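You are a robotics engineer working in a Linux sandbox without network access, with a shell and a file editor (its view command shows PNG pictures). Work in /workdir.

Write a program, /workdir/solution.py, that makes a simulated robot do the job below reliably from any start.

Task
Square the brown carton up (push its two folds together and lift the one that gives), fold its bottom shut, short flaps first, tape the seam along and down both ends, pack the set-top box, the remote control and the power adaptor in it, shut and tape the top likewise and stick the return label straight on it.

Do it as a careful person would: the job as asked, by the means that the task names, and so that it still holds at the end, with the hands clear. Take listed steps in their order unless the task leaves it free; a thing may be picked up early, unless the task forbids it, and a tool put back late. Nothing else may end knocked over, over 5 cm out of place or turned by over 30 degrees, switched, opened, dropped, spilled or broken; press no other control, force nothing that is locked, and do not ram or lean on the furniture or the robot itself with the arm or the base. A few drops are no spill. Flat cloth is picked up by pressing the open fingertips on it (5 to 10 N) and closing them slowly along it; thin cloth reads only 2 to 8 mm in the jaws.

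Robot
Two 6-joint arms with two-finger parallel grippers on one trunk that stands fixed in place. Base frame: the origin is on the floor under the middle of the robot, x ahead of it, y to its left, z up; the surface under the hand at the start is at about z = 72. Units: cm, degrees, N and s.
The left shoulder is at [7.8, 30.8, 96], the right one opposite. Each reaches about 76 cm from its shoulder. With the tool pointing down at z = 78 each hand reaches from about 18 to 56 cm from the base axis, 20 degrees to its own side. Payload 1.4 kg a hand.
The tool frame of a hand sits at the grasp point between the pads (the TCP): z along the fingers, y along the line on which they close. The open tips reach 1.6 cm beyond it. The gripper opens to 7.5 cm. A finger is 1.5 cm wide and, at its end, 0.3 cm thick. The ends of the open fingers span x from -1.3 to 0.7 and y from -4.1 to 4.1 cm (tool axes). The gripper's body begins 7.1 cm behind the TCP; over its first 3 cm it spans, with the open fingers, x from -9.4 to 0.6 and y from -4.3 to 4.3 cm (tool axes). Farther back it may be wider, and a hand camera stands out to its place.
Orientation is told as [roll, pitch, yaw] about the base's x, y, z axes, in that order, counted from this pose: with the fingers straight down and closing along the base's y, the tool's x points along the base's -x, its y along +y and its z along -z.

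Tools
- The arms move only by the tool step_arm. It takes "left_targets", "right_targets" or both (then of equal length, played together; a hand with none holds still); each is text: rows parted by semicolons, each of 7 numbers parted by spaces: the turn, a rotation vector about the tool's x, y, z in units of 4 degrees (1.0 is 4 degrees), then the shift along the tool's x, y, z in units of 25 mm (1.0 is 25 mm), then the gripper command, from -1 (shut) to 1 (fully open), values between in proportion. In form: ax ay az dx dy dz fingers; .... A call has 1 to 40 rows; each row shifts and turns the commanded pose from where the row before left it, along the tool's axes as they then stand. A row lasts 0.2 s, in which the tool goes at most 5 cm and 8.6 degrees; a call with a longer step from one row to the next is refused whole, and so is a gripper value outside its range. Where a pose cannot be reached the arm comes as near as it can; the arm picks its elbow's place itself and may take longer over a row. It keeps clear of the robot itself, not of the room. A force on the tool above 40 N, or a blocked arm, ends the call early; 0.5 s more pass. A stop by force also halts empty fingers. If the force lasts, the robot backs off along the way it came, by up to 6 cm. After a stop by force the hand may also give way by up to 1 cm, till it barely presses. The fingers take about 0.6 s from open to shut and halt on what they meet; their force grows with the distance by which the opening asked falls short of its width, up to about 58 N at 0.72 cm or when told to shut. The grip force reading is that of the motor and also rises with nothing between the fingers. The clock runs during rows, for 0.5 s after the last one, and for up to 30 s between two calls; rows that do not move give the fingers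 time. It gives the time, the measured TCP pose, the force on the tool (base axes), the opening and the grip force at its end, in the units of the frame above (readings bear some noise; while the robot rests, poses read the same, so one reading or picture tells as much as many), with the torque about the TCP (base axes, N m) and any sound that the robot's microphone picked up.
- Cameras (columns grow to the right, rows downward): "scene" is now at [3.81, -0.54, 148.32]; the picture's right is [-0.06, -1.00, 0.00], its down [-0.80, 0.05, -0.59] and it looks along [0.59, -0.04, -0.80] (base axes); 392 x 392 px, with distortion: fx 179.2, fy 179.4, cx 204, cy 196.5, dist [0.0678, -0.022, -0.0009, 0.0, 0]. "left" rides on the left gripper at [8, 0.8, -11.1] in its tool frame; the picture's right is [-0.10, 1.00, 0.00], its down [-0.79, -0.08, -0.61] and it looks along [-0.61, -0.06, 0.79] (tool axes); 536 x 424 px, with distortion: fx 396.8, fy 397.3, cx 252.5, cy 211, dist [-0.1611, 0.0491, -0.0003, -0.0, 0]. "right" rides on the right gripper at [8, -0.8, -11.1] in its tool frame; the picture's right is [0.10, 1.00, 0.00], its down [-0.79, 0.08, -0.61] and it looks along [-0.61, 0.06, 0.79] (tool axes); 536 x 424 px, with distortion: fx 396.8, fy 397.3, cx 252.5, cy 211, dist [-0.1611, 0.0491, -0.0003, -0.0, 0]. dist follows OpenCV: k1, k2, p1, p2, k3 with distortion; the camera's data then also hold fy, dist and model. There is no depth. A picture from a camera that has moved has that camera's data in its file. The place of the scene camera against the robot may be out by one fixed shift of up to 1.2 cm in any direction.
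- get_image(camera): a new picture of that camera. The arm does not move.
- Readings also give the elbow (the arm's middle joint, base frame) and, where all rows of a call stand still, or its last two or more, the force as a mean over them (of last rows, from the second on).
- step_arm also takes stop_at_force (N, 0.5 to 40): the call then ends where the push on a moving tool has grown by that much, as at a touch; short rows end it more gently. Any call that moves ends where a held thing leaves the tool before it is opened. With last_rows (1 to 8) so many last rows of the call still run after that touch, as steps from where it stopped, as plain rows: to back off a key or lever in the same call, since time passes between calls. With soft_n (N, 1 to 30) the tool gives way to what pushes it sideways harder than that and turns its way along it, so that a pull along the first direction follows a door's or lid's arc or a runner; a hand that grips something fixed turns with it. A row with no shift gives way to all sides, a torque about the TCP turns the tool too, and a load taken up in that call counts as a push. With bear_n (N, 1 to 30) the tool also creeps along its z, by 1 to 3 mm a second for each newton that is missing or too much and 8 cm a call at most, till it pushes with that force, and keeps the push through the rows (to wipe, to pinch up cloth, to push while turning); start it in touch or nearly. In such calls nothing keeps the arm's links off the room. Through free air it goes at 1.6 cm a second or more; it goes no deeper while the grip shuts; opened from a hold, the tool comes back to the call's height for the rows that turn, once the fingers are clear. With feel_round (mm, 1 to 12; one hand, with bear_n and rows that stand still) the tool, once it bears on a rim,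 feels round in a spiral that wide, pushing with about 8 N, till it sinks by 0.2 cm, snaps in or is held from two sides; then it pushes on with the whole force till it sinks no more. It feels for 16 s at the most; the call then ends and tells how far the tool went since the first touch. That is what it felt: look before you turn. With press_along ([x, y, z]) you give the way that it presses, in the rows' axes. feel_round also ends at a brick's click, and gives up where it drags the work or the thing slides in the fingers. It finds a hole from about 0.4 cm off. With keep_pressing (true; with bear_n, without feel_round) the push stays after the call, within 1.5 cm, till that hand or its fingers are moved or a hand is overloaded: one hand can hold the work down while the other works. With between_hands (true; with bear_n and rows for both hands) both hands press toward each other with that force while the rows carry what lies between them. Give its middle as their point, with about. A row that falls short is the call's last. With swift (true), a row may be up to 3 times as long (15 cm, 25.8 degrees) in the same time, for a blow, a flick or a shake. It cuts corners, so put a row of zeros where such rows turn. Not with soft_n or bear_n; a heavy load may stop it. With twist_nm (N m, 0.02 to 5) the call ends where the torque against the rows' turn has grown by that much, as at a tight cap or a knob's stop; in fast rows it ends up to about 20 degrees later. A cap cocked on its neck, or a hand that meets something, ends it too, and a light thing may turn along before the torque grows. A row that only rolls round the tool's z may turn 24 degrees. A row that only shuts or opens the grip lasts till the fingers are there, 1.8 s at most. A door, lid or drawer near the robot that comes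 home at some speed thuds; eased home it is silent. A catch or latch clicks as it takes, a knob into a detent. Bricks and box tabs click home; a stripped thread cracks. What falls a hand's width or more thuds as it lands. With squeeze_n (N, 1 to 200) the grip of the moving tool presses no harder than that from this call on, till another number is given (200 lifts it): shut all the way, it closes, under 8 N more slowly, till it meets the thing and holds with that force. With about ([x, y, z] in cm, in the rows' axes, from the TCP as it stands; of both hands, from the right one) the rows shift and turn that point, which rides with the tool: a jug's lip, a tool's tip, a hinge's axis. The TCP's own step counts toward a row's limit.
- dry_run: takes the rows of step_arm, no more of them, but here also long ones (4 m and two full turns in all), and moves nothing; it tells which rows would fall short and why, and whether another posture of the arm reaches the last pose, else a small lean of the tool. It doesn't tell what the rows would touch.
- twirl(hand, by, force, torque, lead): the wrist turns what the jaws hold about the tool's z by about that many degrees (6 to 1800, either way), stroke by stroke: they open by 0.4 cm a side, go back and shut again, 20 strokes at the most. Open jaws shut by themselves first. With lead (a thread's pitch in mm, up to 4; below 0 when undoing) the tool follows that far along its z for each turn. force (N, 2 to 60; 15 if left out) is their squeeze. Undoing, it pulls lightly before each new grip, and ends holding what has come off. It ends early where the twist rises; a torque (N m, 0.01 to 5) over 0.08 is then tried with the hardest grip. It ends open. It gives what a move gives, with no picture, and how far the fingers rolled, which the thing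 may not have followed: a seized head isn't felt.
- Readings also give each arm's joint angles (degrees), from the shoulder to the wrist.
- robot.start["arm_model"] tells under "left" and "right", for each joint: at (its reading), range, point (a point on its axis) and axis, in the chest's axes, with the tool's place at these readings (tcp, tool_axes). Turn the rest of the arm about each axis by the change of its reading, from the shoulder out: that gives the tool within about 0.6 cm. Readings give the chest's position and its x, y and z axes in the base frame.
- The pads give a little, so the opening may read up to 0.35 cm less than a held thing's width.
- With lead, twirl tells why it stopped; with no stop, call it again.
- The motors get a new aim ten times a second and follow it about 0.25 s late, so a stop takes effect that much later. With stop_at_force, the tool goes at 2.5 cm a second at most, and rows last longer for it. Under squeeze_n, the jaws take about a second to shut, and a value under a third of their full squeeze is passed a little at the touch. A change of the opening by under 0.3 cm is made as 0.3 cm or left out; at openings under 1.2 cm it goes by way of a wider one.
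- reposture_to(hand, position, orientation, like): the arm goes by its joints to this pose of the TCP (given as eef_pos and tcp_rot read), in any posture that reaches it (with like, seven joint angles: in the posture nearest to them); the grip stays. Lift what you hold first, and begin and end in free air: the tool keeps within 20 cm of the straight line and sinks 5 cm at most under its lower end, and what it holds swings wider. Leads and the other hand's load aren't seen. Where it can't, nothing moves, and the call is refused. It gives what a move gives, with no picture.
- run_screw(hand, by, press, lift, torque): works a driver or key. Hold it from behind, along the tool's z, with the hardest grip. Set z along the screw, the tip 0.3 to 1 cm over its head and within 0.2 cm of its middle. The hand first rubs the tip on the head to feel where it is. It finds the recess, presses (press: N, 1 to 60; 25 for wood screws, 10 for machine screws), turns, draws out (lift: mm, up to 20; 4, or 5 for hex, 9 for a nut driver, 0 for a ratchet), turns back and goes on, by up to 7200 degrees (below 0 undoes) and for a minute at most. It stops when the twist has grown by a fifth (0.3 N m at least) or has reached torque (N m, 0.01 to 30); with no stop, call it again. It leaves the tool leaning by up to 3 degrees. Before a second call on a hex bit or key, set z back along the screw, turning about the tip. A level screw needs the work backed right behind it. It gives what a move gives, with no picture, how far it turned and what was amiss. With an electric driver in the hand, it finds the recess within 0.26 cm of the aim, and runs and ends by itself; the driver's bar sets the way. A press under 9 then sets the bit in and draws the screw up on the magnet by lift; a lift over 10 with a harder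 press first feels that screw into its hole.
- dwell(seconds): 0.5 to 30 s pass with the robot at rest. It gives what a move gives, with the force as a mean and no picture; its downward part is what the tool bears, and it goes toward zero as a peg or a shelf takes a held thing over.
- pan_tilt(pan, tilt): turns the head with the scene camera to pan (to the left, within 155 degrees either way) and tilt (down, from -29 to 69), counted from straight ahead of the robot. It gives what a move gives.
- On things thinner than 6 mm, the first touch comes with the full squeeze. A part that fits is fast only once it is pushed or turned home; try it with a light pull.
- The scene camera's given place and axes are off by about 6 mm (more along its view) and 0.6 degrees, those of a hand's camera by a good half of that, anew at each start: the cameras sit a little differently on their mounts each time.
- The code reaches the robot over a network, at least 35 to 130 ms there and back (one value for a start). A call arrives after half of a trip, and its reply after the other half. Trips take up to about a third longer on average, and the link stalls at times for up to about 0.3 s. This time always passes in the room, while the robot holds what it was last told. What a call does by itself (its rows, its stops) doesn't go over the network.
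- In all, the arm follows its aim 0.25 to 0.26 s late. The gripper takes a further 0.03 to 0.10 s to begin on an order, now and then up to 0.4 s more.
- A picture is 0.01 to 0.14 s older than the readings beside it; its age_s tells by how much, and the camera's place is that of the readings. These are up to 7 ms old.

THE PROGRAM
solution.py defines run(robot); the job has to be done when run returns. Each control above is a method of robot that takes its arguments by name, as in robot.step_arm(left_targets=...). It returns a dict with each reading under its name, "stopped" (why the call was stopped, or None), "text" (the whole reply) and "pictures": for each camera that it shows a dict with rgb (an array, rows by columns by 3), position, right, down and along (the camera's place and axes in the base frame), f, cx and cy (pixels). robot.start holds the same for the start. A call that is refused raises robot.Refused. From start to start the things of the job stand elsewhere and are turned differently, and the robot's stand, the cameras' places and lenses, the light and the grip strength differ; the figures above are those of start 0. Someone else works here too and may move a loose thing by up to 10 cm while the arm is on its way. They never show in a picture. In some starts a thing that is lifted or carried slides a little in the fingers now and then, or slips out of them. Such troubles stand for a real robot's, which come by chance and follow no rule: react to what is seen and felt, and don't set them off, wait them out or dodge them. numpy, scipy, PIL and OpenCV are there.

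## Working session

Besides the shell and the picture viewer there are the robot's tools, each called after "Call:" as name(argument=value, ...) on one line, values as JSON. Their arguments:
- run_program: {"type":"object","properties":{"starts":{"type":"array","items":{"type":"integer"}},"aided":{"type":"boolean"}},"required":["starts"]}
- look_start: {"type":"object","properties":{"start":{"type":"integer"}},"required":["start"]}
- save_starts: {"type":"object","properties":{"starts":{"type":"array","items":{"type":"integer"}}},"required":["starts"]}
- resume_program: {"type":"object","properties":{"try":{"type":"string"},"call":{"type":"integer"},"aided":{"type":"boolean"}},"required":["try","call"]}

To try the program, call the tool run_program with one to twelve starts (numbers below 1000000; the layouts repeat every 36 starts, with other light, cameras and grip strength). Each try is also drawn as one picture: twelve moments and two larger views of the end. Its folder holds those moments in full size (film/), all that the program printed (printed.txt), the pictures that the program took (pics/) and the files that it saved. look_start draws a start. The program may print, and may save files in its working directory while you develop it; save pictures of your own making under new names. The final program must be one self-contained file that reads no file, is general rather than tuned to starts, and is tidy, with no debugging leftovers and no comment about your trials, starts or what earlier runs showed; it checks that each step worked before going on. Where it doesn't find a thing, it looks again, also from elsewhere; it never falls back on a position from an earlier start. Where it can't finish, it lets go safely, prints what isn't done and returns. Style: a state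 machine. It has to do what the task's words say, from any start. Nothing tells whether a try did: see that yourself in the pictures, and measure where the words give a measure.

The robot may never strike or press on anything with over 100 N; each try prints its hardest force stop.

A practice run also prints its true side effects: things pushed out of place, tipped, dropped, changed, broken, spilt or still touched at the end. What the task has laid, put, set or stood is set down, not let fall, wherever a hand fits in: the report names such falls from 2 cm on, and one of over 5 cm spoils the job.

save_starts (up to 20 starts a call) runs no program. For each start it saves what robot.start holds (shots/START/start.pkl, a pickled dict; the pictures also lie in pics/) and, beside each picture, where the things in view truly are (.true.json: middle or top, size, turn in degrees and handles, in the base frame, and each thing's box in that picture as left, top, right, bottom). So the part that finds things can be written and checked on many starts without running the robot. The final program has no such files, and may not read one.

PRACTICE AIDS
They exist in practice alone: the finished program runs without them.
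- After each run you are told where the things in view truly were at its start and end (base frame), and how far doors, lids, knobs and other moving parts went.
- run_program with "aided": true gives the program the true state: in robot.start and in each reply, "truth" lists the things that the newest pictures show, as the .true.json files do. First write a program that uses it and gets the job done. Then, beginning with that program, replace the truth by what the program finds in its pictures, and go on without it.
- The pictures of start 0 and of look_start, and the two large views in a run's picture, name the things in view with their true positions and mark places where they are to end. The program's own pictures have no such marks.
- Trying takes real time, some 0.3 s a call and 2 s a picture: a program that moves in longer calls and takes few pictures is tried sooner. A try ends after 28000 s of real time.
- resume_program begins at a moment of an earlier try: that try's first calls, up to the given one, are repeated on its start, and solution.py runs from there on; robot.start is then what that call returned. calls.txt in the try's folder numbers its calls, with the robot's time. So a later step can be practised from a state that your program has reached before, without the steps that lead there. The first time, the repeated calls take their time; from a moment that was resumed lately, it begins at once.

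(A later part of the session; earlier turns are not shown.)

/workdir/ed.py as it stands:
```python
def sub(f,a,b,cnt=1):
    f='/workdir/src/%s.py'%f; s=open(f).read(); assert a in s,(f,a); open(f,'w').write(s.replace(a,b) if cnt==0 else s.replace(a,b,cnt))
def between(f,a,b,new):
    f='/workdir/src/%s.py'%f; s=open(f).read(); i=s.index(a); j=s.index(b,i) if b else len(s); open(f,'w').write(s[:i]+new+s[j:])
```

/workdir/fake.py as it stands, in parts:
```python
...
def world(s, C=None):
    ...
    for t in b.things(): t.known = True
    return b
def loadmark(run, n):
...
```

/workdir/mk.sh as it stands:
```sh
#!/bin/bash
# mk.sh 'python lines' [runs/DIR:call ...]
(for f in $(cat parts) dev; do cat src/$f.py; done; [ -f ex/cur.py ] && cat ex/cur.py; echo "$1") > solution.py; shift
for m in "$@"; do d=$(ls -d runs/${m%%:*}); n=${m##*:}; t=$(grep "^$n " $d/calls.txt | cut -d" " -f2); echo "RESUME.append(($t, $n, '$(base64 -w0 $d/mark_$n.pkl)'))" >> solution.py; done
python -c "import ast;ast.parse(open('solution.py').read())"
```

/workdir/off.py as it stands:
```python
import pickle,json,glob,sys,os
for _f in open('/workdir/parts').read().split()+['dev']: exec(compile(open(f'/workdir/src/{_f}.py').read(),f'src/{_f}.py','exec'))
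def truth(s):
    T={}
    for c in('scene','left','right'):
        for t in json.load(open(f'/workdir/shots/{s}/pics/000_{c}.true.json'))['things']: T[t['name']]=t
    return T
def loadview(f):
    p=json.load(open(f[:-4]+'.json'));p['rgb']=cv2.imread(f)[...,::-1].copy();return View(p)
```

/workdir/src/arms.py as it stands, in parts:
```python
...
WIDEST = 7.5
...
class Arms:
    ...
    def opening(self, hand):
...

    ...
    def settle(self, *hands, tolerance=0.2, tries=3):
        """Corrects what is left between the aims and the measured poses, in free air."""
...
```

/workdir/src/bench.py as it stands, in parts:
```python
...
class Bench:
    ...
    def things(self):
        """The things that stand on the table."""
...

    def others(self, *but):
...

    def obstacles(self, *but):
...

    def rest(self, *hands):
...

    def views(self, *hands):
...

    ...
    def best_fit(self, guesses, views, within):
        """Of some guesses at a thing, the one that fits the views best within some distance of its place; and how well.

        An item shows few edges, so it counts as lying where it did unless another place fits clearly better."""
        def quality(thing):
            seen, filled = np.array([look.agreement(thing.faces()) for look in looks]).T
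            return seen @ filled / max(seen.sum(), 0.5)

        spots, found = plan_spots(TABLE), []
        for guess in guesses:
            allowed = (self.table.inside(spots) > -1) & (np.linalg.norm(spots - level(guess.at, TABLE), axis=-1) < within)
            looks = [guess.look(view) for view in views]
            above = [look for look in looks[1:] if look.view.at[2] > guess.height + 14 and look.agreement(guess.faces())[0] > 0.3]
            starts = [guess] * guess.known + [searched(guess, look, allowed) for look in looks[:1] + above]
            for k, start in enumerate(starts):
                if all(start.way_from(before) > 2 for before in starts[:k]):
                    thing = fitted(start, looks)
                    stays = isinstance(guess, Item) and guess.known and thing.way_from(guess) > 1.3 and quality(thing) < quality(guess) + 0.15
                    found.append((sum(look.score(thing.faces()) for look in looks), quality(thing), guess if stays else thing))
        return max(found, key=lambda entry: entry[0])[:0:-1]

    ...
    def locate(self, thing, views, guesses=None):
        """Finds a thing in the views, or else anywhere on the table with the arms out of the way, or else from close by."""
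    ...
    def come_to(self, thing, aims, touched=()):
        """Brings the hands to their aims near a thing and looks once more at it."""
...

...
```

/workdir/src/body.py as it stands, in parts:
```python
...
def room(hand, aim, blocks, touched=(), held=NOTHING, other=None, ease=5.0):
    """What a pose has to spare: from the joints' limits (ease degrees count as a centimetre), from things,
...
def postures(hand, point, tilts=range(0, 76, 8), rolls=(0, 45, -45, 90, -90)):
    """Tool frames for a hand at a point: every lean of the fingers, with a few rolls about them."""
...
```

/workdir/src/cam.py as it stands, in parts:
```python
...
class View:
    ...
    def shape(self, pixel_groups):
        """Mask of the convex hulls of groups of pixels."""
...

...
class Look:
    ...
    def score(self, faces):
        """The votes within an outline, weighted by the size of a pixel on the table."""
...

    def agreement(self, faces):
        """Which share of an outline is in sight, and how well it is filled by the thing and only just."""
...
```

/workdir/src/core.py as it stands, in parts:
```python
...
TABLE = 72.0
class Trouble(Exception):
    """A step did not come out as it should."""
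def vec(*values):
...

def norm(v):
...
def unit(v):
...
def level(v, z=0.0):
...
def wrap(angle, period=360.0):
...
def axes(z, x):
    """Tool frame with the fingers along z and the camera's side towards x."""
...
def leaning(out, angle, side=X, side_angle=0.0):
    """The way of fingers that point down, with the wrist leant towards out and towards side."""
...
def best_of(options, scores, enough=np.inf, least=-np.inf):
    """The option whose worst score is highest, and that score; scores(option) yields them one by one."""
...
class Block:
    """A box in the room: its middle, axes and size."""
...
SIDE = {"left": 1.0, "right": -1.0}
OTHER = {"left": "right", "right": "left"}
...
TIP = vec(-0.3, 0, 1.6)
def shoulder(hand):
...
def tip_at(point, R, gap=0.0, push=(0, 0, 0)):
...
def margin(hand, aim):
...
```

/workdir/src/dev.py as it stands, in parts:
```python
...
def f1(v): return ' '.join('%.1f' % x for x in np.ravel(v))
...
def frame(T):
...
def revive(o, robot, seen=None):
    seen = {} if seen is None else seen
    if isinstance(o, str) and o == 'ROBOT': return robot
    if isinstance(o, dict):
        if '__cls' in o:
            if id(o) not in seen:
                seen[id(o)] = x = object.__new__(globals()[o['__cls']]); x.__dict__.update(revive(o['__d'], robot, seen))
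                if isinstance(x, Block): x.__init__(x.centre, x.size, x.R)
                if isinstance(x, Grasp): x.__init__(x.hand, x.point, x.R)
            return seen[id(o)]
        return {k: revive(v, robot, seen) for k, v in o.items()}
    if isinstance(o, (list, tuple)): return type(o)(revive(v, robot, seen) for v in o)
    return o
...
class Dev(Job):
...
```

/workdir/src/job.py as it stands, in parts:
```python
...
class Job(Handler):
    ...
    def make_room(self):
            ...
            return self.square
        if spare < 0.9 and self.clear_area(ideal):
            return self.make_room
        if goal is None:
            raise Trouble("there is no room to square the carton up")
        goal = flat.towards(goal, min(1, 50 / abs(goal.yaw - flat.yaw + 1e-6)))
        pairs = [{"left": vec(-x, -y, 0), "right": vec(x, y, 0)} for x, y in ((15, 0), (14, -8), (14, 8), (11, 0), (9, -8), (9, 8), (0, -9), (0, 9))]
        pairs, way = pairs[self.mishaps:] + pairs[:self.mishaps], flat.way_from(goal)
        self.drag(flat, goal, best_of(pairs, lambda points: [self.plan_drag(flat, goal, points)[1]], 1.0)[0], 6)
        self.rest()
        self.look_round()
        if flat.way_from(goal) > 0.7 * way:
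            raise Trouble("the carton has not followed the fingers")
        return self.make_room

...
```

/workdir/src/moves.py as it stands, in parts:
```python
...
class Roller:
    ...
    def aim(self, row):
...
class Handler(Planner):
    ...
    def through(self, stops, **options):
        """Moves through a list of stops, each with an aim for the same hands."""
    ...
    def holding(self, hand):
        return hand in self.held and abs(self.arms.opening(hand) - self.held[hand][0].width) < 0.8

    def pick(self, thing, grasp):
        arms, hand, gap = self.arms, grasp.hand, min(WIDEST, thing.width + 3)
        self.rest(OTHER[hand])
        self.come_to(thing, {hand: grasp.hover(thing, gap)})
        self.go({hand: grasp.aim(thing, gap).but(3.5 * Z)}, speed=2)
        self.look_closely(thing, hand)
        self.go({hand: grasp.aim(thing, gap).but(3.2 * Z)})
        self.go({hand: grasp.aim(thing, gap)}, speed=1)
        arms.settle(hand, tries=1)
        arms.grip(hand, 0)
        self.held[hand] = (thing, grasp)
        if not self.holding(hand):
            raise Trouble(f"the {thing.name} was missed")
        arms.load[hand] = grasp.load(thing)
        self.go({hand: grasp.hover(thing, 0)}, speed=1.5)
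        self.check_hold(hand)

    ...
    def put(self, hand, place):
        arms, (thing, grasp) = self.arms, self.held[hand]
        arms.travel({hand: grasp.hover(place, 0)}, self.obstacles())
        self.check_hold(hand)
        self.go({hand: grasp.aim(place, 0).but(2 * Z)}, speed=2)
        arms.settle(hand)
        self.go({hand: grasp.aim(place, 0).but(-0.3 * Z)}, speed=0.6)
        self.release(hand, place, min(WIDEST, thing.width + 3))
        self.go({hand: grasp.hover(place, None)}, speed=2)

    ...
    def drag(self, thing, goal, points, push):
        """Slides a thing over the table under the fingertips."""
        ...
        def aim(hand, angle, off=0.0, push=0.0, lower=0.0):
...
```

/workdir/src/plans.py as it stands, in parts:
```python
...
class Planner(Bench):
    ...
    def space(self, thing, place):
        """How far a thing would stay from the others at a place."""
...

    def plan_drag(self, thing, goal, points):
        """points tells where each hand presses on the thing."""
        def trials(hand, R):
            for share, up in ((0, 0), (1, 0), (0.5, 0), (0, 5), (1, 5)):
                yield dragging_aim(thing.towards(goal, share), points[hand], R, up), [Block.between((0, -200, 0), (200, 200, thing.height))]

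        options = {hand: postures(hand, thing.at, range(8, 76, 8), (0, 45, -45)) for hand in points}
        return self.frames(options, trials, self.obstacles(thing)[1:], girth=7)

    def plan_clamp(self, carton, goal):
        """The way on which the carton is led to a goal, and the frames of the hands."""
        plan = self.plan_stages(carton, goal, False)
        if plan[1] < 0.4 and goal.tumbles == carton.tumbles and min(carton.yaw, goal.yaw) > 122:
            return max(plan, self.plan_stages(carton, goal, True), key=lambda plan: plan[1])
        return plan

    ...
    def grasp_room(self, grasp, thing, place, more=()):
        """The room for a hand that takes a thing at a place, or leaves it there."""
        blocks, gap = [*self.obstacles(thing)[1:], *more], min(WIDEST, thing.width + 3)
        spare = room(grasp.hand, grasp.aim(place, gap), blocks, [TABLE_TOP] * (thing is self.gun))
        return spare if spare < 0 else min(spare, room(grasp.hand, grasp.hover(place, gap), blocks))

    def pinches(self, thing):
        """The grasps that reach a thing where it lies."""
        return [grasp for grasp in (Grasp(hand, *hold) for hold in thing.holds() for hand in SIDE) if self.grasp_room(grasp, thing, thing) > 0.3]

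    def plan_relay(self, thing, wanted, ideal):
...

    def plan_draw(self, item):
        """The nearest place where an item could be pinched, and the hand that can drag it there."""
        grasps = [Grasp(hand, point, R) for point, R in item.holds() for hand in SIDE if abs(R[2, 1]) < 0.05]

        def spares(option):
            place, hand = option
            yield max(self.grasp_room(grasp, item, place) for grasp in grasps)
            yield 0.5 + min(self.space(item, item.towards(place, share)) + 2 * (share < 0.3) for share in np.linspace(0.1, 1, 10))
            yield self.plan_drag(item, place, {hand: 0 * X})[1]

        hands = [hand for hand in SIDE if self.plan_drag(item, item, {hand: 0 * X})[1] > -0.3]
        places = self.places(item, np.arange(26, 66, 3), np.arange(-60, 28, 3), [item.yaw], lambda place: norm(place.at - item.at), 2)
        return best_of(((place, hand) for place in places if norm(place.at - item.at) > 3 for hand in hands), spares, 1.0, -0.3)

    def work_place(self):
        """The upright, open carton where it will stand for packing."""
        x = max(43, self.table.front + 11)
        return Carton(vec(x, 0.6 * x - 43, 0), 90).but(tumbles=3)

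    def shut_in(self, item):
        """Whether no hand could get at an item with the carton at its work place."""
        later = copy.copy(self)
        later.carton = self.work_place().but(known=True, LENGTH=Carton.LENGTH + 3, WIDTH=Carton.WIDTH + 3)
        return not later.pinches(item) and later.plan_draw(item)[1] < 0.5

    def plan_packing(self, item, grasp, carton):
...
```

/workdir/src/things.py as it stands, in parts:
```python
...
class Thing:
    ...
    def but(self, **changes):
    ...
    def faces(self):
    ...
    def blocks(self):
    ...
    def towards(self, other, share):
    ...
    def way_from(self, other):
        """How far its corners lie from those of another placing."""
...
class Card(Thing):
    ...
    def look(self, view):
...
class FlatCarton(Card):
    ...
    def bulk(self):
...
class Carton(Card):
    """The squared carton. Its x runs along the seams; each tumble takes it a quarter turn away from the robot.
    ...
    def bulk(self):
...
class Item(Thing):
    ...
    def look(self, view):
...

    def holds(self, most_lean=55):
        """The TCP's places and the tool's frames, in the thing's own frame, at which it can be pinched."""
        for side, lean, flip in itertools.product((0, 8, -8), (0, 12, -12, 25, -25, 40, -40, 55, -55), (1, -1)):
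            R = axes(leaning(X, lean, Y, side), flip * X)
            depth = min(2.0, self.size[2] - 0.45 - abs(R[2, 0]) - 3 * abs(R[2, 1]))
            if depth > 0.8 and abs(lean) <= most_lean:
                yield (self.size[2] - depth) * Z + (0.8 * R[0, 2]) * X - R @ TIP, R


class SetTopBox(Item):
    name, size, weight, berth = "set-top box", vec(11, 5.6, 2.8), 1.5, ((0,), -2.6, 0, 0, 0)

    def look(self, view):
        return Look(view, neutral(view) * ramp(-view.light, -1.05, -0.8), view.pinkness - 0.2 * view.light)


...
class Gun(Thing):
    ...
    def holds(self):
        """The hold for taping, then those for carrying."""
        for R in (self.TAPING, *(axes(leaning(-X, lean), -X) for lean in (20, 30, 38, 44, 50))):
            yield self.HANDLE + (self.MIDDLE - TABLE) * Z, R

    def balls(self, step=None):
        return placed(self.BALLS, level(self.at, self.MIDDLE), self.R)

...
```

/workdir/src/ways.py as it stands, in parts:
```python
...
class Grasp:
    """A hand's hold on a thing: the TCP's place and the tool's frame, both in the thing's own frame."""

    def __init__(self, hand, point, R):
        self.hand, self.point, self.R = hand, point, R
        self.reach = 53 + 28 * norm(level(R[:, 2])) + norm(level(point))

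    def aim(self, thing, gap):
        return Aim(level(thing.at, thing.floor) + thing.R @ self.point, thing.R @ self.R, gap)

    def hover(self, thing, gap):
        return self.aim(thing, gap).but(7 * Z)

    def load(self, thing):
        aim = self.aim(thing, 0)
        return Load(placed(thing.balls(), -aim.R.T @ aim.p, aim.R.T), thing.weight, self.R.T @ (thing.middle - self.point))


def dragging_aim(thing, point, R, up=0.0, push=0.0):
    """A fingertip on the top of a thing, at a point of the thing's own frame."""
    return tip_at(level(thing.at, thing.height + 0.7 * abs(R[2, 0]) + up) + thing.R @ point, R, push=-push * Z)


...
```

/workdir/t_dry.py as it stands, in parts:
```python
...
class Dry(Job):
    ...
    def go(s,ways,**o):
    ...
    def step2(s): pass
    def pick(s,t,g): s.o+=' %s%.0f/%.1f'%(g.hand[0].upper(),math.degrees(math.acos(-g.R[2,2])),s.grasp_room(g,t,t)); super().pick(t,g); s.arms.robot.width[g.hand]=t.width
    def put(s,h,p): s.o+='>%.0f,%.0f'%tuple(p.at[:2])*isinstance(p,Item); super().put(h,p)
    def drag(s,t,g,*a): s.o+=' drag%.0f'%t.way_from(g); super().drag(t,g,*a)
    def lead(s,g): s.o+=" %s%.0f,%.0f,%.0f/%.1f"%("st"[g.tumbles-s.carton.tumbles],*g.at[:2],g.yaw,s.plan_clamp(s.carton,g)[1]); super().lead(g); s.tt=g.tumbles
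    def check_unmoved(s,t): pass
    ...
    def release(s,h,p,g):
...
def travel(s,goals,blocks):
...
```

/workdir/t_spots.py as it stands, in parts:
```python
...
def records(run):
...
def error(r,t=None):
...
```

```bash
cd /workdir; cat > /tmp/e.py <<'E'
from ed import *
between('bench','        def quality(thing):','        spots, found','''        def rating(thing):
            seen, filled = np.array([look.agreement(thing.faces()) for look in looks]).T
            return seen @ filled / max(seen.sum(), 0.5), 0.15 if seen.sum() > 0.6 else 0.4

''')
between('bench','                    stays =','        return max(found','''                    quality = rating(thing)[0]
                    stays = isinstance(guess, Item) and guess.known and thing.way_from(guess) > 1.3 and quality < sum(rating(guess))
                    found.append((sum(look.score(thing.faces()) for look in looks), quality, guess if stays else thing))
''')
sub('bench','''        def rating(thing):
''','''        def rating(thing):
            """How well a placing fits, and by how much another has to fit better."""
''')
E
python - < /tmp/e.py; grep -v "arm can" runs/156_start25/printed.txt | sed -n '/pack/p' | cut -c1-200; cat > t_b.py <<'E'
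from t_crop import *
R=[r for r in records('156_start25') if 470<r['n']<645]
for r in R:
    t=r['found']
    if isinstance(t,Item): print(r['n'],len(r['views']),r['guesses'][0].at[:2].round(0),round(r['guesses'][0].yaw),'->',t.at[:2].round(1),round(t.yaw),'q%.2f'%r['quality'],error(r).round(1), end=' | ')
j=loadmark('156_start25',476); print(); print([(t.name[:4], *t.at[:2].round(1).tolist(), round(t.yaw)) for t in j.things()], j.table.front, j.table.left)
a=j.items[2]; print(j.pinches(a), j.plan_draw(a)[0][0].at, j.plan_draw(a))
E
python t_b.py
```

```text
360 pack: T3 @46,-15,84 e[1.4 -0.2 0.2 3.0] w87/90 f-0,-0,-1,-0 set[0.2 -3.3 2.1 -0]
419 pack: T3 @45,-15,83 e[0.1 -0.1 0.2 1.7] w87/90 f-0,-0,-1,-0 set[0.2 -2.5 2.1 -0] rem[-0.3 3.9 1.7 -0]
pack: the power adaptor cannot be taken
476 pack: T3 @45,-15,84 e[1.7 0.5 0.2 10.7] w87/90 f-,-0,-,-0 rem[-1.7 2.3 1.7 -9]
pack: the power adaptor cannot be taken
550 pack: T3 @44,-15,74 e[0.2 -0.1 0.2 1.8] w87/90 f-,-0,-1,-0 rem[-0.3 3.8 1.7 1]
627 pack: T3 @44,-15,74 e[0.2 -0.1 0.2 1.2] w87/90 f-0,-0,-1,-0 set[0.1 -2.7 2.1 0] rem[-0.3 3.8 1.7 1] pow[0.3 0.1 5.0 89]
659 pack: T3 @44,-15,74 e[0.2 -0.1 0.2 1.2] w87/90 f-,-0,-1,-0 set[0.1 -2.7 2.1 0] rem[-0.3 3.8 1.7 1] pow[0.3 0.1 5.0 89]
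889 return_gun; The carton is packed, taped and labelled.
479 1 [ 70. -17.] 136 -> [ 70.9 -16.3] 113 q0.76 [ 1.  -0.2 13.1] | 486 2 [ 71. -16.] 113 -> [ 71.  -16.4] 101 q0.81 [ 0.9 -0.1  0.7] | 491 1 [ 65. -36.] 113 -> [ 70.6 -16.4] 99 q0.79 [ 1.   0.1 -0.7] | 495 2 [ 71. -16.] 99 -> [ 70.6 -16.3] 97 q0.83 [ 1.1  0.1 -2.9] | 501 1 [ 41. -42.] 99 -> [ 70.7 -16.3] 103 q0.77 [ 1.  -0.   2.9] | 505 2 [ 71. -16.] 103 -> [ 70.8 -16.4] 100 q0.83 [ 1.  -0.  -0.3] | 511 1 [ 41. -42.] 103 -> [ 70.7 -16.4] 100 q0.72 [ 1.   0.  -0.2] | 517 2 [ 71. -16.] 100 -> [ 70.7 -16.4] 99 q0.83 [ 1.   0.1 -1.3] | 523 1 [ 41. -42.] 100 -> [ 70.9 -16.3] 101 q0.75 [1.  0.  0.2] | 530 2 [ 71. -16.] 101 -> [ 70.9 -16.3] 101 q0.81 [1. 0. 0.] | 535 1 [ 59. -36.] 101 -> [ 71.  -16.3] 102 q0.80 [ 1. -0.  0.] | 542 1 [ 71. -16.] 102 -> [ 71.  -16.2] 99 q0.82 [ 1.1  0.1 -3.2] | 547 1 [ 59. -33.] 102 -> [ 71.1 -16.3] 102 q0.79 [ 1.   0.1 -0.9] | 553 1 [ 71. -16.] 102 -> [ 71.1 -16.3] 102 q0.75 [ 1.   0.  -1.3] | 560 1 [ 71. -16.] 102 -> [ 71.  -16.1] 103 q0.65 [ 1.2  0.1 -0.2] | 565 1 [ 62. -39.] 102 -> [ 71.1 -16.3] 103 q0.79 [ 1.  0. -0.] | 572 2 [ 71. -16.] 103 -> [ 71.1 -16.5] 103 q0.89 [0.8 0.1 0.4] | 577 1 [ 62. -39.] 103 -> [ 71.1 -16.3] 102 q0.77 [ 1.   0.  -0.6] | 584 1 [ 71. -16.] 102 -> [ 71.  -16.2] 104 q0.53 [1.1 0.1 0.6] | 589 1 [ 62. -39.] 102 -> [ 71.1 -16.3] 105 q0.75 [1.  0.  1.6] | 596 2 [ 71. -16.] 105 -> [ 71.3 -16.2] 103 q0.87 [ 1.  -0.1 -0.2] | 601 1 [ 62. -36.] 105 -> [ 70.9 -17. ] 107 q0.78 [ 0.9 -0.   4.4] | 607 2 [ 71. -17.] 107 -> [ 71.  -17.1] 104 q0.87 [ 0.8 -0.   1.1] | 612 1 [ 62. -33.] 107 -> [ 70.7 -17.2] 104 q0.80 [ 1.1 -0.1  0.2] | 619 2 [ 71. -17.] 104 -> [ 70.8 -17.4] 104 q0.84 [ 0.9 -0.2  0.1] | 624 1 [ 59. -33.] 104 -> [ 60.7 -32.1] 101 q0.78 [ 0.8 -0.  -1.8] | 630 1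 [ 61. -32.] 101 -> [ 60.8 -32.2] 101 q0.78 [ 0.7 -0.1 -2.1] | 637 2 [ 61. -32.] 101 -> [ 60.8 -31. ] 103 q0.79 [ 1.9 -0.4  0.1] | 643 2 [ 61. -31.] 103 -> [ 60.7 -30.6] 102 q0.73 [ 2.3 -0.4 -0.5] | 
[('cart', 44.9, -14.6, 83), ('tape', 49.7, -54.5, 31), ('labe', 60.4, 14.4, -16), ('powe', 70.2, -16.6, 136)] 36.0 26.599999999999998
[] [ 41. -45.   0.] ((<off.Adaptor object at 0x7f17624c7410>, 'right'), 1.0641806287056166)
```

```bash
cd /workdir; cat > ex/cur.py <<'E'
def probe(s):
    s.name='probe'; a=s.items[2]; print([(t.name[:4], *t.at[:2].round(1).tolist(), round(t.yaw)) for t in s.things()])
    for k,push in enumerate((4,4,8,8)):
        goal=a.but(at=a.at+(vec(-2,-8,0) if k%2==0 else vec(2,8,0))); p0=a.at.copy()
        pts={'right':0.5 * a.R.T @ unit(a.at - goal.at)}
        fr,sp=s.plan_drag(a,goal,pts); print('push',push,'spare %.1f'%sp,'z',f1(fr['right'][:,2]),'x',f1(fr['right'][:,0]))
        try: s.drag(a,goal,pts,push)
        except Trouble as e: print(e)
        s.rest(); s.locate(a,s.views()); print('moved',f1(a.at-p0), round(a.yaw))
Dev.stow_gun=probe
E
./mk.sh "TRACE=['probe']; MOST_TROUBLES=1"
```

```text
(no output)
```

Call:
run_program(starts=[25], aided=true)

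```text
start 25: the program ran to its end; ended at 124 s after 72 calls; force stops 0; side effects: none; picture: runs/159_start25/film.png
truly, at the start (base frame, cm): brown carton middle [50.3, -9.9, 72.2], turned -79.0 degrees; set-top box middle [47.8, 10.9, 73.4], turned 116.0 degrees; brown carton inside top [46.2, -10.7, 79.8], turned -79.0 degrees; remote control middle [46.2, 22.4, 73.0], turned -160.0 degrees; power adaptor middle [69.9, -10.1, 73.5], turned -78.0 degrees; return label middle [59.5, 13.8, 79.5], turned -106.0 degrees; brown carton front bottom flap middle [41.9, -11.5, 72.2], turned to 0.0 degrees (shut 90.0, open 0.0); brown carton left bottom flap middle [41.6, -8.0, 72.8], turned to 0.0 degrees (shut 90.0, open 0.0); brown carton back bottom flap middle [44.8, -26.3, 73.1], turned to 0.0 degrees (shut 90.0, open 0.0); brown carton left wall middle [49.6, -6.4, 72.8], turned to 2.0 degrees (shut 90.0, open 0.0); brown carton back wall middle [53.2, -24.6, 73.1], turned to 178.0 degrees (shut 90.0, open 0.0); brown carton left top flap middle [57.7, -4.8, 72.8], turned to 0.0 degrees (shut 90.0, open 0.0); brown carton front top flap middle [58.8, -8.2, 72.2], turned to 0.0 degrees (shut 90.0, open 0.0); brown carton back top flap middle [61.7, -22.9, 73.1], turned to 0.0 degrees (shut 90.0, open 0.0)
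truly, at the end (base frame, cm): brown carton middle [50.0, -10.7, 72.2], turned -83.0 degrees; brown carton inside top [45.8, -11.2, 79.8], turned -83.0 degrees; power adaptor middle [70.2, -9.2, 73.5], turned -80.0 degrees; brown carton right bottom flap middle [44.1, -30.1, 72.4], turned to -0.0 degrees (shut 90.0, open 0.0); brown carton back bottom flap middle [43.3, -26.7, 73.1], turned to 0.0 degrees (shut 90.0, open 0.0)
truly, parts that move: brown carton front bottom flap turns from 90 (shut) to 0 (open) degrees: 0 at the start, 0 to 0 on the way, 0 at the end; brown carton left bottom flap turns from 90 (shut) to 0 (open) degrees: 0 at the start, 0 to 0 on the way, 0 at the end; brown carton back bottom flap turns from 90 (shut) to 0 (open) degrees: 0 at the start, 0 to 0 on the way, 0 at the end; brown carton left wall turns from 90 (shut) to 0 (open) degrees: 2 at the start, 2 to 2 on the way, 2 at the end; brown carton back wall turns from 90 (shut) to 0 (open) degrees: 178 at the start, 178 to 178 on the way, 178 at the end; brown carton left top flap turns from 90 (shut) to 0 (open) degrees: 0 at the start, 0 to 0 on the way, 0 at the end; brown carton front top flap turns from 90 (shut) to 0 (open) degrees: 0 at the start, 0 to 0 on the way, 0 at the end; brown carton back top flap turns from 90 (shut) to 0 (open) degrees: 0 at the start, 0 to 0.5 on the way, 0.5 at the end
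gauge 1.3 0.3
[('cart', 53.0, -17.0, -79), ('tape', 65.2, -46.8, -2), ('labe', 60.5, 14.3, -16), ('set-', 48.4, 11.2, -64), ('remo', 47.1, 22.8, 22), ('powe', 70.9, -8.8, -74)]
push 4 spare 1.8 z 0.7 0.2 -0.7 x -0.7 0.5 -0.5
46 r z75.4 d[-0.0 -0.3 0.0] P[-0 -0 -4] F[-4 -0 6] r1
47 r z72.5 d[-2.1 -0.2 -2.9] P[-0 -0 -4] F[6 3 -0] r5
48 r z79.9 d[-0.3 -0.1 -0.5] P[-0 -0 -0] F[-0 -0 -2] r1
moved 0.0 -0.1 0.0 -73
push 4 spare -0.1 z 0.8 0.3 -0.6 x -0.6 0.6 -0.6
57 r z75.4 d[-0.6 -0.2 0.0] P[-0 -0 -4] F[-5 -1 6] r1
58 r z72.5 d[-1.8 -1.2 -2.9] P[-0 -0 -4] F[-0 -0 2] r5
59 r z79.9 d[-0.3 -0.3 -0.6] P[-0 -0 -0] F[2 0 -3] r1
moved 0.4 0.9 0.0 -75
push 8 spare 1.2 z 0.7 0.2 -0.7 x -0.7 0.5 -0.5
STOP 67 row 8 (right hand): the arm was blocked (hand on something outside)
67 r z75.6 d[0.1 -0.2 0.2] P[-0 -0 -8] F[6 3 -1] r1
an arm was stopped
moved -0.1 0.1 0.0 -78
push 8 spare -1.0 z 0.8 0.5 -0.4 x -0.6 0.6 -0.5
the power adaptor is out of reach
moved 0.0 -0.1 0.0 -78
40 probe: ?
Not done: square the carton up
```

```bash
cd /workdir; rm ex/cur.py; cat > t_b.py <<'E'
from fake import *
for k in range(int(sys.argv[1]),36,2):
    b=world(k); o=''
    later=copy.copy(b); later.carton=b.work_place().but(known=True, LENGTH=Carton.LENGTH + 3, WIDTH=Carton.WIDTH + 3)
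    for it in b.items:
        n,m=len(b.pinches(it)),len(later.pinches(it))
        if not n or not m: o+=' %s(%.0f,%.0f,%.0f) %d/%d'%(it.name[:3],*it.at[:2],wrap(it.yaw,180),n,m)
    if o: print(k,'front %.0f'%b.table.front,o)
E
python t_b.py 0 & python t_b.py 1; wait
```

```text
1 front 24  rem(38,16,88) 0/0
5 front 30  pow(54,1,9) 11/0
7 front 35  pow(64,6,-77) 0/0
9 front 24  pow(57,-9,32) 6/0
13 front 20  pow(44,5,61) 13/0
15 front 34  rem(58,19,-9) 0/0
17 front 25  set(36,-6,13) 46/0 pow(52,-3,4) 12/0
19 front 29  set(42,-1,-4) 30/0
21 front 34  set(45,-0,-6) 27/0 pow(57,0,-74) 1/0
25 front 34  pow(70,-10,-78) 0/0
27 front 35  pow(69,-9,75) 0/0
33 front 25  pow(42,-2,-57) 38/0
35 front 34  set(46,-6,-19) 26/0
0 front 29  set(38,1,0) 33/0 pow(52,-1,46) 12/0
6 front 25  rem(44,18,3) 0/0 pow(61,-0,54) 2/0
8 front 24  pow(46,-4,53) 19/0
16 front 25  set(35,-3,25) 56/0 pow(54,-8,18) 10/0
20 front 34  set(46,-1,-4) 25/0 pow(56,-2,89) 0/0
22 front 25  set(34,-6,5) 41/0 pow(44,-6,89) 0/0
32 front 19  pow(55,4,-63) 0/0
```

```bash
cd /workdir; grep -n "width" src/{moves,job,plans,ways,things,dev}.py | grep -v "half_width\|length, width\|thickness, width" | cut -c1-170; cat > /tmp/e.py <<'E'
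from ed import *
sub('ways','''    """A hand's hold on a thing: the TCP's place and the tool's frame, both in the thing's own frame."""

    def __init__(self, hand, point, R):
        self.hand, self.point, self.R = hand, point, R
''','''    """A hand's hold on a thing: the TCP's place and the tool's frame, both in the thing's own frame, and the width held."""

    def __init__(self, hand, point, R, width):
        self.hand, self.point, self.R, self.width, self.gap = hand, point, R, width, min(WIDEST, width + 3)
''')
between('things','    def holds(self, most_lean=55):','class SetTopBox','''    def holds(self, most_lean=55, across=Y):
        """The TCP's places and the tool's frames, in the thing's own frame, at which it can be pinched; and the width held."""
        along = np.cross(across, Z)
        for side, lean, flip in itertools.product((0, 8, -8), (0, 12, -12, 25, -25, 40, -40, 55, -55), (1, -1)):
            R = axes(leaning(along, lean, across, side), flip * along)
            depth = min(2.0 if across is Y else 1.4, self.size[2] - 0.45 - abs(R[2, 0]) - 3 * abs(R[2, 1]))
            if depth > 0.8 and abs(lean) <= most_lean and (across is Y or side == 0):
                yield (self.size[2] - depth) * Z + 0.8 * (R[:, 2] @ along) * along - R @ TIP, R, self.size @ across

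    def tight_holds(self):
        """The holds by its ends, if the jaws go round them."""
        return self.holds(across=X) if self.size[0] < WIDEST - 1 else []


''')
sub('things','            yield self.HANDLE + (self.MIDDLE - TABLE) * Z, R\n','            yield self.HANDLE + (self.MIDDLE - TABLE) * Z, R, self.width\n')
sub('things','''    def balls(self, step=None):''','''    def tight_holds(self):
        return []

    def balls(self, step=None):''')
sub('plans','''        blocks, gap = [*self.obstacles(thing)[1:], *more], min(WIDEST, thing.width + 3)
''','''        blocks, gap = [*self.obstacles(thing)[1:], *more], grasp.gap
''')
sub('plans','''        """The grasps that reach a thing where it lies."""
        return [grasp for grasp in (Grasp(hand, *hold) for hold in thing.holds() for hand in SIDE) if self.grasp_room(grasp, thing, thing) > 0.3]
''','''        """The grasps that reach a thing where it lies; tight ones only for want of others."""
        for holds in (thing.holds(), thing.tight_holds()):
            grasps = [grasp for grasp in (Grasp(hand, *hold) for hold in holds for hand in SIDE) if self.grasp_room(grasp, thing, thing) > 0.3]
            if grasps:
                break
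        return grasps
''')
sub('plans','''        return not later.pinches(item) and later.plan_draw(item)[1] < 0.5
''','''        return not any(grasp.width == item.width for grasp in later.pinches(item))
''')
between('plans','    def plan_drag(','    def plan_clamp(','''    def plan_drag(self, thing, goal, points, first=0.0):
        """points tells where each hand touches the thing, first at which share of the way they come down."""
        def trials(hand, R):
            slab = Block.between((0, -200, 0), (200, 200, thing.height + points[hand][2]))
            for share, up in ((first, 0), (1, 0), (0.5, 0), (first, 5), (1, 5)):
                yield dragging_aim(thing.towards(goal, share), points[hand], R, up), [slab, *thing.blocks() * (share < 0)]

        options = {hand: postures(hand, thing.at, range(8, 76, 8), (0, 45, -45)) for hand in points}
        return self.frames(options, trials, self.obstacles(thing)[1:], girth=7)

''')
between('plans','    def plan_draw(','    def work_place(','''    def plan_nudge(self, item):
        """The nearest place where an item could be pinched, and the hand that can push it there."""
        grasps = [Grasp(hand, *hold) for hold in item.holds() for hand in SIDE if abs(hold[1][2, 1]) < 0.05]

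        def spares(option):
            place, hand = option
            yield max(self.grasp_room(grasp, item, place) for grasp in grasps)
            yield 0.5 + min(self.space(item, item.towards(place, share)) + 2 * (share < 0.3) for share in np.linspace(0.1, 1, 10))
            yield self.plan_drag(item, *nudge(item, place, hand))[1]

        hands = [hand for hand in SIDE if norm(level(item.at - shoulder(hand))) < 76]
        places = self.places(item, np.arange(26, 66, 3), np.arange(-60, 28, 3), [item.yaw], lambda place: norm(place.at - item.at), 2)
        return best_of(itertools.islice(((place, hand) for place in places if norm(place.at - item.at) > 3 for hand in hands), 300), spares, 1.0, -0.3)

''')
sub('ways','''    """A fingertip on the top of a thing, at a point of the thing's own frame."""
    return tip_at(level(thing.at, thing.height + 0.7 * abs(R[2, 0]) + up) + thing.R @ point, R, push=-push * Z)
''','''    """A fingertip at a point of a thing's own frame, counted from its top."""
    return tip_at(level(thing.at, thing.height + 0.7 * abs(R[2, 0]) + up) + thing.R @ point, R, push=-push * Z)


def nudge(item, place, hand):
    """A short push of an item towards a place: its goal, the fingertip's point behind the item, and the run-up as a share."""
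    goal = item.towards(place, min(1, 9 / norm(place.at - item.at)))
    way = item.R.T @ unit(goal.at - item.at)
    edge = min(item.bulk()[0].size[:2] / 2 / (np.abs(way[:2]) + 1e-6))
    return goal, {hand: -(edge + 0.8) * way - (0.7 * item.size[2] - 0.1) * Z}, -3 / norm(goal.at - item.at)
''')
between('moves','    def drag(','    def lead(','''    def drag(self, thing, goal, points, first=0.0, push=0.0):
        """Slides a thing over the table with the fingertips."""
        frames, spare = self.plan_drag(thing, goal, points, first)
        if spare < -0.3:
            raise Trouble(f"the {thing.name} is out of reach")

        def stop(share, up=0.0, push=0.0):
            return {hand: dragging_aim(thing.towards(goal, share), points[hand], frames[hand], up, push) for hand in points}

        self.come_to(thing, stop(first, 5))
        self.through([stop(first, 1), stop(first, 0, push)], speed=1, hold=1)
        self.through([stop(share, 0, push) for share in np.linspace(0.2, 1, 5)], speed=1, hold=2)
        self.through([stop(1), stop(1 + first / 3, 5)], speed=1.5)
        vars(thing).update(at=goal.at, yaw=goal.yaw)
        self.rest()

    def draw_near(self, item, least):
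        """Pushes an item towards the nearest place where a hand can pinch it; tells whether there was the room to."""
        plan, spare = self.plan_nudge(item)
        if spare <= least:
            return False
        self.rest(OTHER[plan[1]])
        self.drag(item, *nudge(item, *plan))
        self.locate(item, self.views())
        return True

''')
sub('job','''1.0)[0], 6)
        self.rest()
''','''1.0)[0], push=6)
''')
sub('moves','''abs(self.arms.opening(hand) - self.held[hand][0].width) < 0.8''','''abs(self.arms.opening(hand) - self.held[hand][1].width) < 0.8''')
sub('moves','''        arms, hand, gap = self.arms, grasp.hand, min(WIDEST, thing.width + 3)
''','''        arms, hand, gap = self.arms, grasp.hand, grasp.gap
''')
sub('moves','''        self.go({hand: grasp.aim(thing, gap).but(3.2 * Z)})
''','''        self.go({hand: grasp.aim(thing, gap).but(2.9 * Z)})
        if gap - grasp.width < 2:
            arms.settle(hand, tolerance=0.15)
''')
sub('moves','''self.release(hand, place, min(WIDEST, thing.width + 3))''','''self.release(hand, place, grasp.gap)''')
sub('moves','''        arms, (thing, grasp) = self.arms, self.held[hand]
        arms.travel({hand: grasp.hover(place, 0)}''','''        arms, grasp = self.arms, self.held[hand][1]
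        arms.travel({hand: grasp.hover(place, 0)}''')
sub('dev','x.__init__(x.hand, x.point, x.R)','x.__init__(x.hand, x.point, x.R, getattr(x, "width", 2.2))')
E
python - < /tmp/e.py; grep -n "^WIDEST" src/*.py; cat off.py | head -20; sed -i 's/def drag(s,t,g,\*a): s.o+=. drag%.0f.%t.way_from(g); super().drag(t,g,\*a)/def drag(s,t,g,*a,**k): s.o+=" drag%s%.0f"%(t.name[0],t.way_from(g)); super().drag(t,g,*a,**k)/; s/s.arms.robot.width\[g.hand\]=t.width/s.arms.robot.width[g.hand]=g.width; s.o+="T"*(g.width>6)/' t_dry.py;  python t_b.py 0 & python t_b.py 1; wait
```

```text
src/moves.py:27:        if abs(arms.opening("right") - Gun.width) > 0.8:
src/moves.py:88:        return hand in self.held and abs(self.arms.opening(hand) - self.held[hand][0].width) < 0.8
src/moves.py:91:        arms, hand, gap = self.arms, grasp.hand, min(WIDEST, thing.width + 3)
src/moves.py:125:        self.release(hand, place, min(WIDEST, thing.width + 3))
src/moves.py:344:                self.release(hand, fallen[-1].but(at=level(aim.tip)), min(5.0, fallen[-1].width + 3))
src/job.py:261:        self.release(hand, place, item.width + 0.9)
src/job.py:262:        self.go({hand: packing_way(grasp, place, carton, lean, item.width + 0.9)[-2::-1]}, speed=1.5)
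src/plans.py:156:        blocks, gap = [*self.obstacles(thing)[1:], *more], min(WIDEST, thing.width + 3)
src/ways.py:166:    last = tip_at(last.tip + math.sin(math.radians(lean)) * place.width / 2 * Z, turn(carton.along, -lean) @ last.R, gap)
src/things.py:202:    def width(self):
src/things.py:247:    width, weight, middle = 2.2, 5.0, vec(1.5, 0.1, 2.9)
src/dev.py:4:np.set_printoptions(precision=2, suppress=True, linewidth=200)
src/arms.py:8:WIDEST = 7.5
import pickle,json,glob,sys,os
for _f in open('/workdir/parts').read().split()+['dev']: exec(compile(open(f'/workdir/src/{_f}.py').read(),f'src/{_f}.py','exec'))
def truth(s):
    T={}
    for c in('scene','left','right'):
        for t in json.load(open(f'/workdir/shots/{s}/pics/000_{c}.true.json'))['things']: T[t['name']]=t
    return T
def loadview(f):
    p=json.load(open(f[:-4]+'.json'));p['rgb']=cv2.imread(f)[...,::-1].copy();return View(p)
1 front 24  rem(38,16,88) 0/0
7 front 35  pow(64,6,-77) 0/1
9 front 24  pow(57,-9,32) 6/0
15 front 34  rem(58,19,-9) 0/0
17 front 25  set(36,-6,13) 46/0 pow(52,-3,4) 12/0
19 front 29  set(42,-1,-4) 30/0
21 front 34  set(45,-0,-6) 27/0 pow(57,0,-74) 1/0
25 front 34  pow(70,-10,-78) 0/0
27 front 35  pow(69,-9,75) 0/0
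33 front 25  pow(42,-2,-57) 38/0
35 front 34  set(46,-6,-19) 26/0
0 front 29  set(38,1,0) 33/0 pow(52,-1,46) 12/0
6 front 25  rem(44,18,3) 0/0 pow(61,-0,54) 2/0
8 front 24  pow(46,-4,53) 19/0
16 front 25  set(35,-3,25) 56/0 pow(54,-8,18) 10/0
20 front 34  set(46,-1,-4) 25/0 pow(56,-2,89) 3/0
22 front 25  set(34,-6,5) 41/0 pow(44,-6,89) 7/0
32 front 19  pow(55,4,-63) 2/0
```

```bash
cd /workdir; cat > t_e.py <<'E'
from fake import *
for k,i in ((25,2),(27,2),(7,2),(1,1),(6,1),(15,1)):
    b=world(k); it=b.items[i]; print(k,[(t.name[:4], *t.at[:2].round(0).tolist(), round(t.yaw)) for t in b.things()])
    rows=[]
    for hold in [*it.holds(),*it.tight_holds()]:
        for h in SIDE:
            g=Grasp(h,*hold); r=b.grasp_room(g,it,it); rows.append((r,g))
    rows.sort(key=lambda e:-e[0])
    for r,g in rows[:2]:
        a=g.aim(it,g.gap); print('  ',g.hand,g.width,'%.2f'%r,a.R[:,2].round(2),'m%.0f %.0f'%(margin(g.hand,a),margin(g.hand,g.hover(it,g.gap))),[round(room(g.hand,a,[x]),1) for x in b.obstacles(it)[1:]])
E
python t_e.py
```

```text
25 [('cart', 52.0, -17.0, -79), ('tape', 63.0, -47.0, 0), ('labe', 60.0, 14.0, -16), ('set-', 48.0, 11.0, 116), ('remo', 46.0, 22.0, -160), ('powe', 70.0, -10.0, -78)]
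   right 6.2 -0.41 [ 0.8   0.17 -0.57] m26 27 [2.5, 2.5, -0.4, 2.5, 2.5, 2.5, 2.5, 2.5, 2.5]
   right 6.2 -4.05 [ 0.63  0.13 -0.77] m-3 -6 [-4.0, -4.0, -4.0, -4.0, -4.0, -4.0, -4.0, -4.0, -4.0]
27 [('cart', 49.0, -18.0, -69), ('tape', 56.0, -41.0, 24), ('labe', 67.0, 15.0, 3), ('set-', 45.0, 12.0, -2), ('remo', 54.0, 20.0, 178), ('powe', 69.0, -9.0, -105)]
   right 6.2 -0.41 [ 0.79 -0.21 -0.57] m15 15 [2.5, 2.5, -0.4, 2.5, 2.5, 2.5, 2.5, 2.5, 2.5]
   right 4.2 -4.25 [ 0.29  0.77 -0.57] m-4 -5 [-4.2, -4.2, -4.2, -4.2, -4.2, -4.2, -4.2, -4.2, -4.2]
7 [('cart', 47.0, -17.0, -100), ('tape', 59.0, -42.0, 8), ('labe', 74.0, 13.0, 1), ('set-', 46.0, 10.0, 164), ('remo', 61.0, 18.0, 33), ('powe', 64.0, 6.0, 103)]
   left 4.2 -0.12 [ 0.25 -0.6  -0.76] m1 -2 [-0.1, -0.1, -0.1, -0.1, -0.1, -0.1, -0.1, -0.1, -0.1]
   left 6.2 -0.12 [ 0.63  0.14 -0.77] m5 1 [0.5, 0.5, 0.5, 0.5, 0.5, 0.5, 0.5, 0.5, 0.5]
1 [('cart', 39.0, -15.0, -109), ('tape', 48.0, -42.0, 13), ('labe', 61.0, 13.0, -1), ('set-', 29.0, 12.0, -92), ('remo', 38.0, 16.0, -92), ('powe', 47.0, 15.0, -157)]
   left 3.8 -0.21 [ 0.14 -0.   -0.99] m56 55 [2.5, 2.5, 2.5, 2.5, 2.5, 2.5, 2.5, 1.1, -0.2]
   left 3.8 -0.23 [ 0.14  0.2  -0.97] m60 47 [2.5, 2.5, 2.5, 2.5, 2.5, 2.5, 2.5, 0.9, -0.2]
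6 [('cart', 44.0, -16.0, -90), ('tape', 48.0, -47.0, 12), ('labe', 59.0, 13.0, 0), ('set-', 45.0, 8.0, 93), ('remo', 44.0, 18.0, 3), ('powe', 61.0, -0.0, -126)]
   left 3.8 0.27 [ 0.01 -0.14 -0.99] m49 37 [2.5, 2.5, 2.5, 2.5, 2.5, 2.5, 2.5, 0.3, 2.5]
   left 3.8 0.24 [ 0.21 -0.13 -0.97] m68 55 [2.5, 2.5, 2.5, 2.5, 2.5, 2.5, 2.5, 0.2, 2.5]
15 [('cart', 52.0, -18.0, -82), ('tape', 58.0, -46.0, -4), ('labe', 72.0, 14.0, -20), ('set-', 42.0, 16.0, 115), ('remo', 58.0, 19.0, 171), ('powe', 60.0, 10.0, -86)]
   left 3.8 0.30 [ 0.18 -0.17 -0.97] m9 3 [1.3, 1.3, 1.3, 1.3, 1.3, 1.3, 1.3, 1.3, 0.4]
   left 3.8 0.27 [ 0.63 -0.1  -0.77] m68 76 [2.5, 2.5, 2.5, 2.5, 2.5, 2.5, 2.5, 0.4, 0.3]
```

```bash
cd /workdir; export OMP_NUM_THREADS=1; time (python t_dry.py 7 27 22 21 > /tmp/d1.txt 2>&1 & python t_dry.py 25 20 32 15 > /tmp/d2.txt 2>&1; wait); cat /tmp/d1.txt /tmp/d2.txt | cut -c1-520; grep -v "arm can" runs/156_start16/printed.txt | tail -8 | cut -c1-250; grep -n "^62[5-9] \|^63[0-2] " runs/156_start16/calls.txt
```

```text
Traceback (most recent call last):
  File "/workdir/t_dry.py", line 64, in <module>
    for k in map(int,sys.argv[1:]): dry(k)
                                    ~~~^^^
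  File "/workdir/t_dry.py", line 58, in dry
    if st: t1=time.time(); st=st(); b.o+=' |'+'(%.0fs)'%(time.time()-t1)*(time.time()-t1>15); open(f'/tmp/dry{k}.txt','w').write(b.o+'\n')
                              ~~^^
  File "src/job.py", line 63, in make_room
    if self.bring_out(ideal):
       ~~~~~~~~~~~~~~^^^^^^^
  File "src/moves.py", line 233, in bring_out
    return any(self.move_clear(item, place) or self.move_clear(item) or (not self.pinches(item) and self.draw_near(item, 0))
  File "src/moves.py", line 233, in <genexpr>
    return any(self.move_clear(item, place) or self.move_clear(item) or (not self.pinches(item) and self.draw_near(item, 0))
               ~~~~~~~~~~~~~~~^^^^^^^^^^^^^
  File "src/moves.py", line 224, in move_clear
    self.move_over(item, *plan)
    ~~~~~~~~~~~~~~^^^^^^^^^^^^^
  File "src/moves.py", line 135, in move_over
    self.pick(thing, grasp)
    ~~~~~~~~~^^^^^^^^^^^^^^
  File "/workdir/t_dry.py", line 21, in pick
    def pick(s,t,g): s.o+=' %s%.0f/%.1f'%(g.hand[0].upper(),math.degrees(math.acos(-g.R[2,2])),s.grasp_room(g,t,t)); super().pick(t,g); s.arms.robot.width[g.hand]=g.width; s.o+="T"*(g.width>6)
                                                                                                                                                                                 ~~~^^~~~~~~~~~~
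TypeError: can't multiply sequence by non-int of type 'numpy.bool'
Traceback (most recent call last):
  File "/workdir/t_dry.py", line 64, in <module>
    for k in map(int,sys.argv[1:]): dry(k)
                                    ~~~^^^
  File "/workdir/t_dry.py", line 58, in dry
    if st: t1=time.time(); st=st(); b.o+=' |'+'(%.0fs)'%(time.time()-t1)*(time.time()-t1>15); open(f'/tmp/dry{k}.txt','w').write(b.o+'\n')
                              ~~^^
  File "src/job.py", line 249, in pack
    hand = self.take(item, self.packing_grasps(item, carton)[0], vec(38, 2, 0))
  File "src/moves.py", line 161, in take
    self.relay(thing, wanted, ideal)
    ~~~~~~~~~~^^^^^^^^^^^^^^^^^^^^^^
  File "src/moves.py", line 146, in relay
    self.move_over(thing, *plan)
    ~~~~~~~~~~~~~~^^^^^^^^^^^^^^
  File "src/moves.py", line 135, in move_over
    self.pick(thing, grasp)
    ~~~~~~~~~^^^^^^^^^^^^^^
  File "/workdir/t_dry.py", line 21, in pick
    def pick(s,t,g): s.o+=' %s%.0f/%.1f'%(g.hand[0].upper(),math.degrees(math.acos(-g.R[2,2])),s.grasp_room(g,t,t)); super().pick(t,g); s.arms.robot.width[g.hand]=g.width; s.o+="T"*(g.width>6)
                                                                                                                                                                                 ~~~^^~~~~~~~~~~
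TypeError: can't multiply sequence by non-int of type 'numpy.bool'
546 pack: T3 @43,-15,85 e[0.2 0.0 0.2 2.0] w87/90 f-,0,-,0 set[-0.3 -2.8 2.1 -2] rem[-1.7 4.1 1.7 -1] pow[0.1 -3.0 5.0 -89]
lag-2.0..-0.2>152 547 fold_short: T3 @43,-14,87 e[-0.0 0.1 0.2 4.2] w88/90 f-,92,-,0
lag-1.9..-0.3>90 572 fold_long: T3 @44,-19,134 e[-0.7 0.2 0.2 2.1] w88/90 f98,92,53,53
STOP 630 row 1 (right hand): the held thing left the tool
tape: an arm was stopped on its way
gave up
611 tape: T3 @44,-19,134 e[-0.7 0.2 0.2 2.1] w88/90 f98,92,53,53
Not done: shut and tape its top
625:625 1069.9 s step_arm
626:626 1070.7 s step_arm
627:627 1072.3 s step_arm
628:628 1074.2 s step_arm
629:629 1079.3 s step_arm
630:630 1080.5 s step_arm
631:631 1083.6 s pan_tilt
real	0m33.321s
user	0m37.667s
sys	0m0.133s
```

```bash
cd /workdir; sed -i 's/"T"\*(g.width>6)/"T"*bool(g.width>6)/' t_dry.py; export OMP_NUM_THREADS=1; (python t_dry.py 7 27 22 21 > /tmp/d1.txt 2>&1 & python t_dry.py 25 20 32 15 > /tmp/d2.txt 2>&1 &) ; python - <<'E'
import cv2,glob
f=sorted(glob.glob('/workdir/runs/156_start16/film/*'))[-1]; im=cv2.imread(f); print(f,im.shape)
im=cv2.imread('/workdir/runs/156_start16/film.png'); print(im.shape); H=im.shape[0]; cv2.imwrite('/workdir/v/a.png',im[int(H*0.55):])
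E
```

```text
/workdir/runs/156_start16/film/11_1084s.png (400, 640, 3)
(1000, 1280, 3)
```

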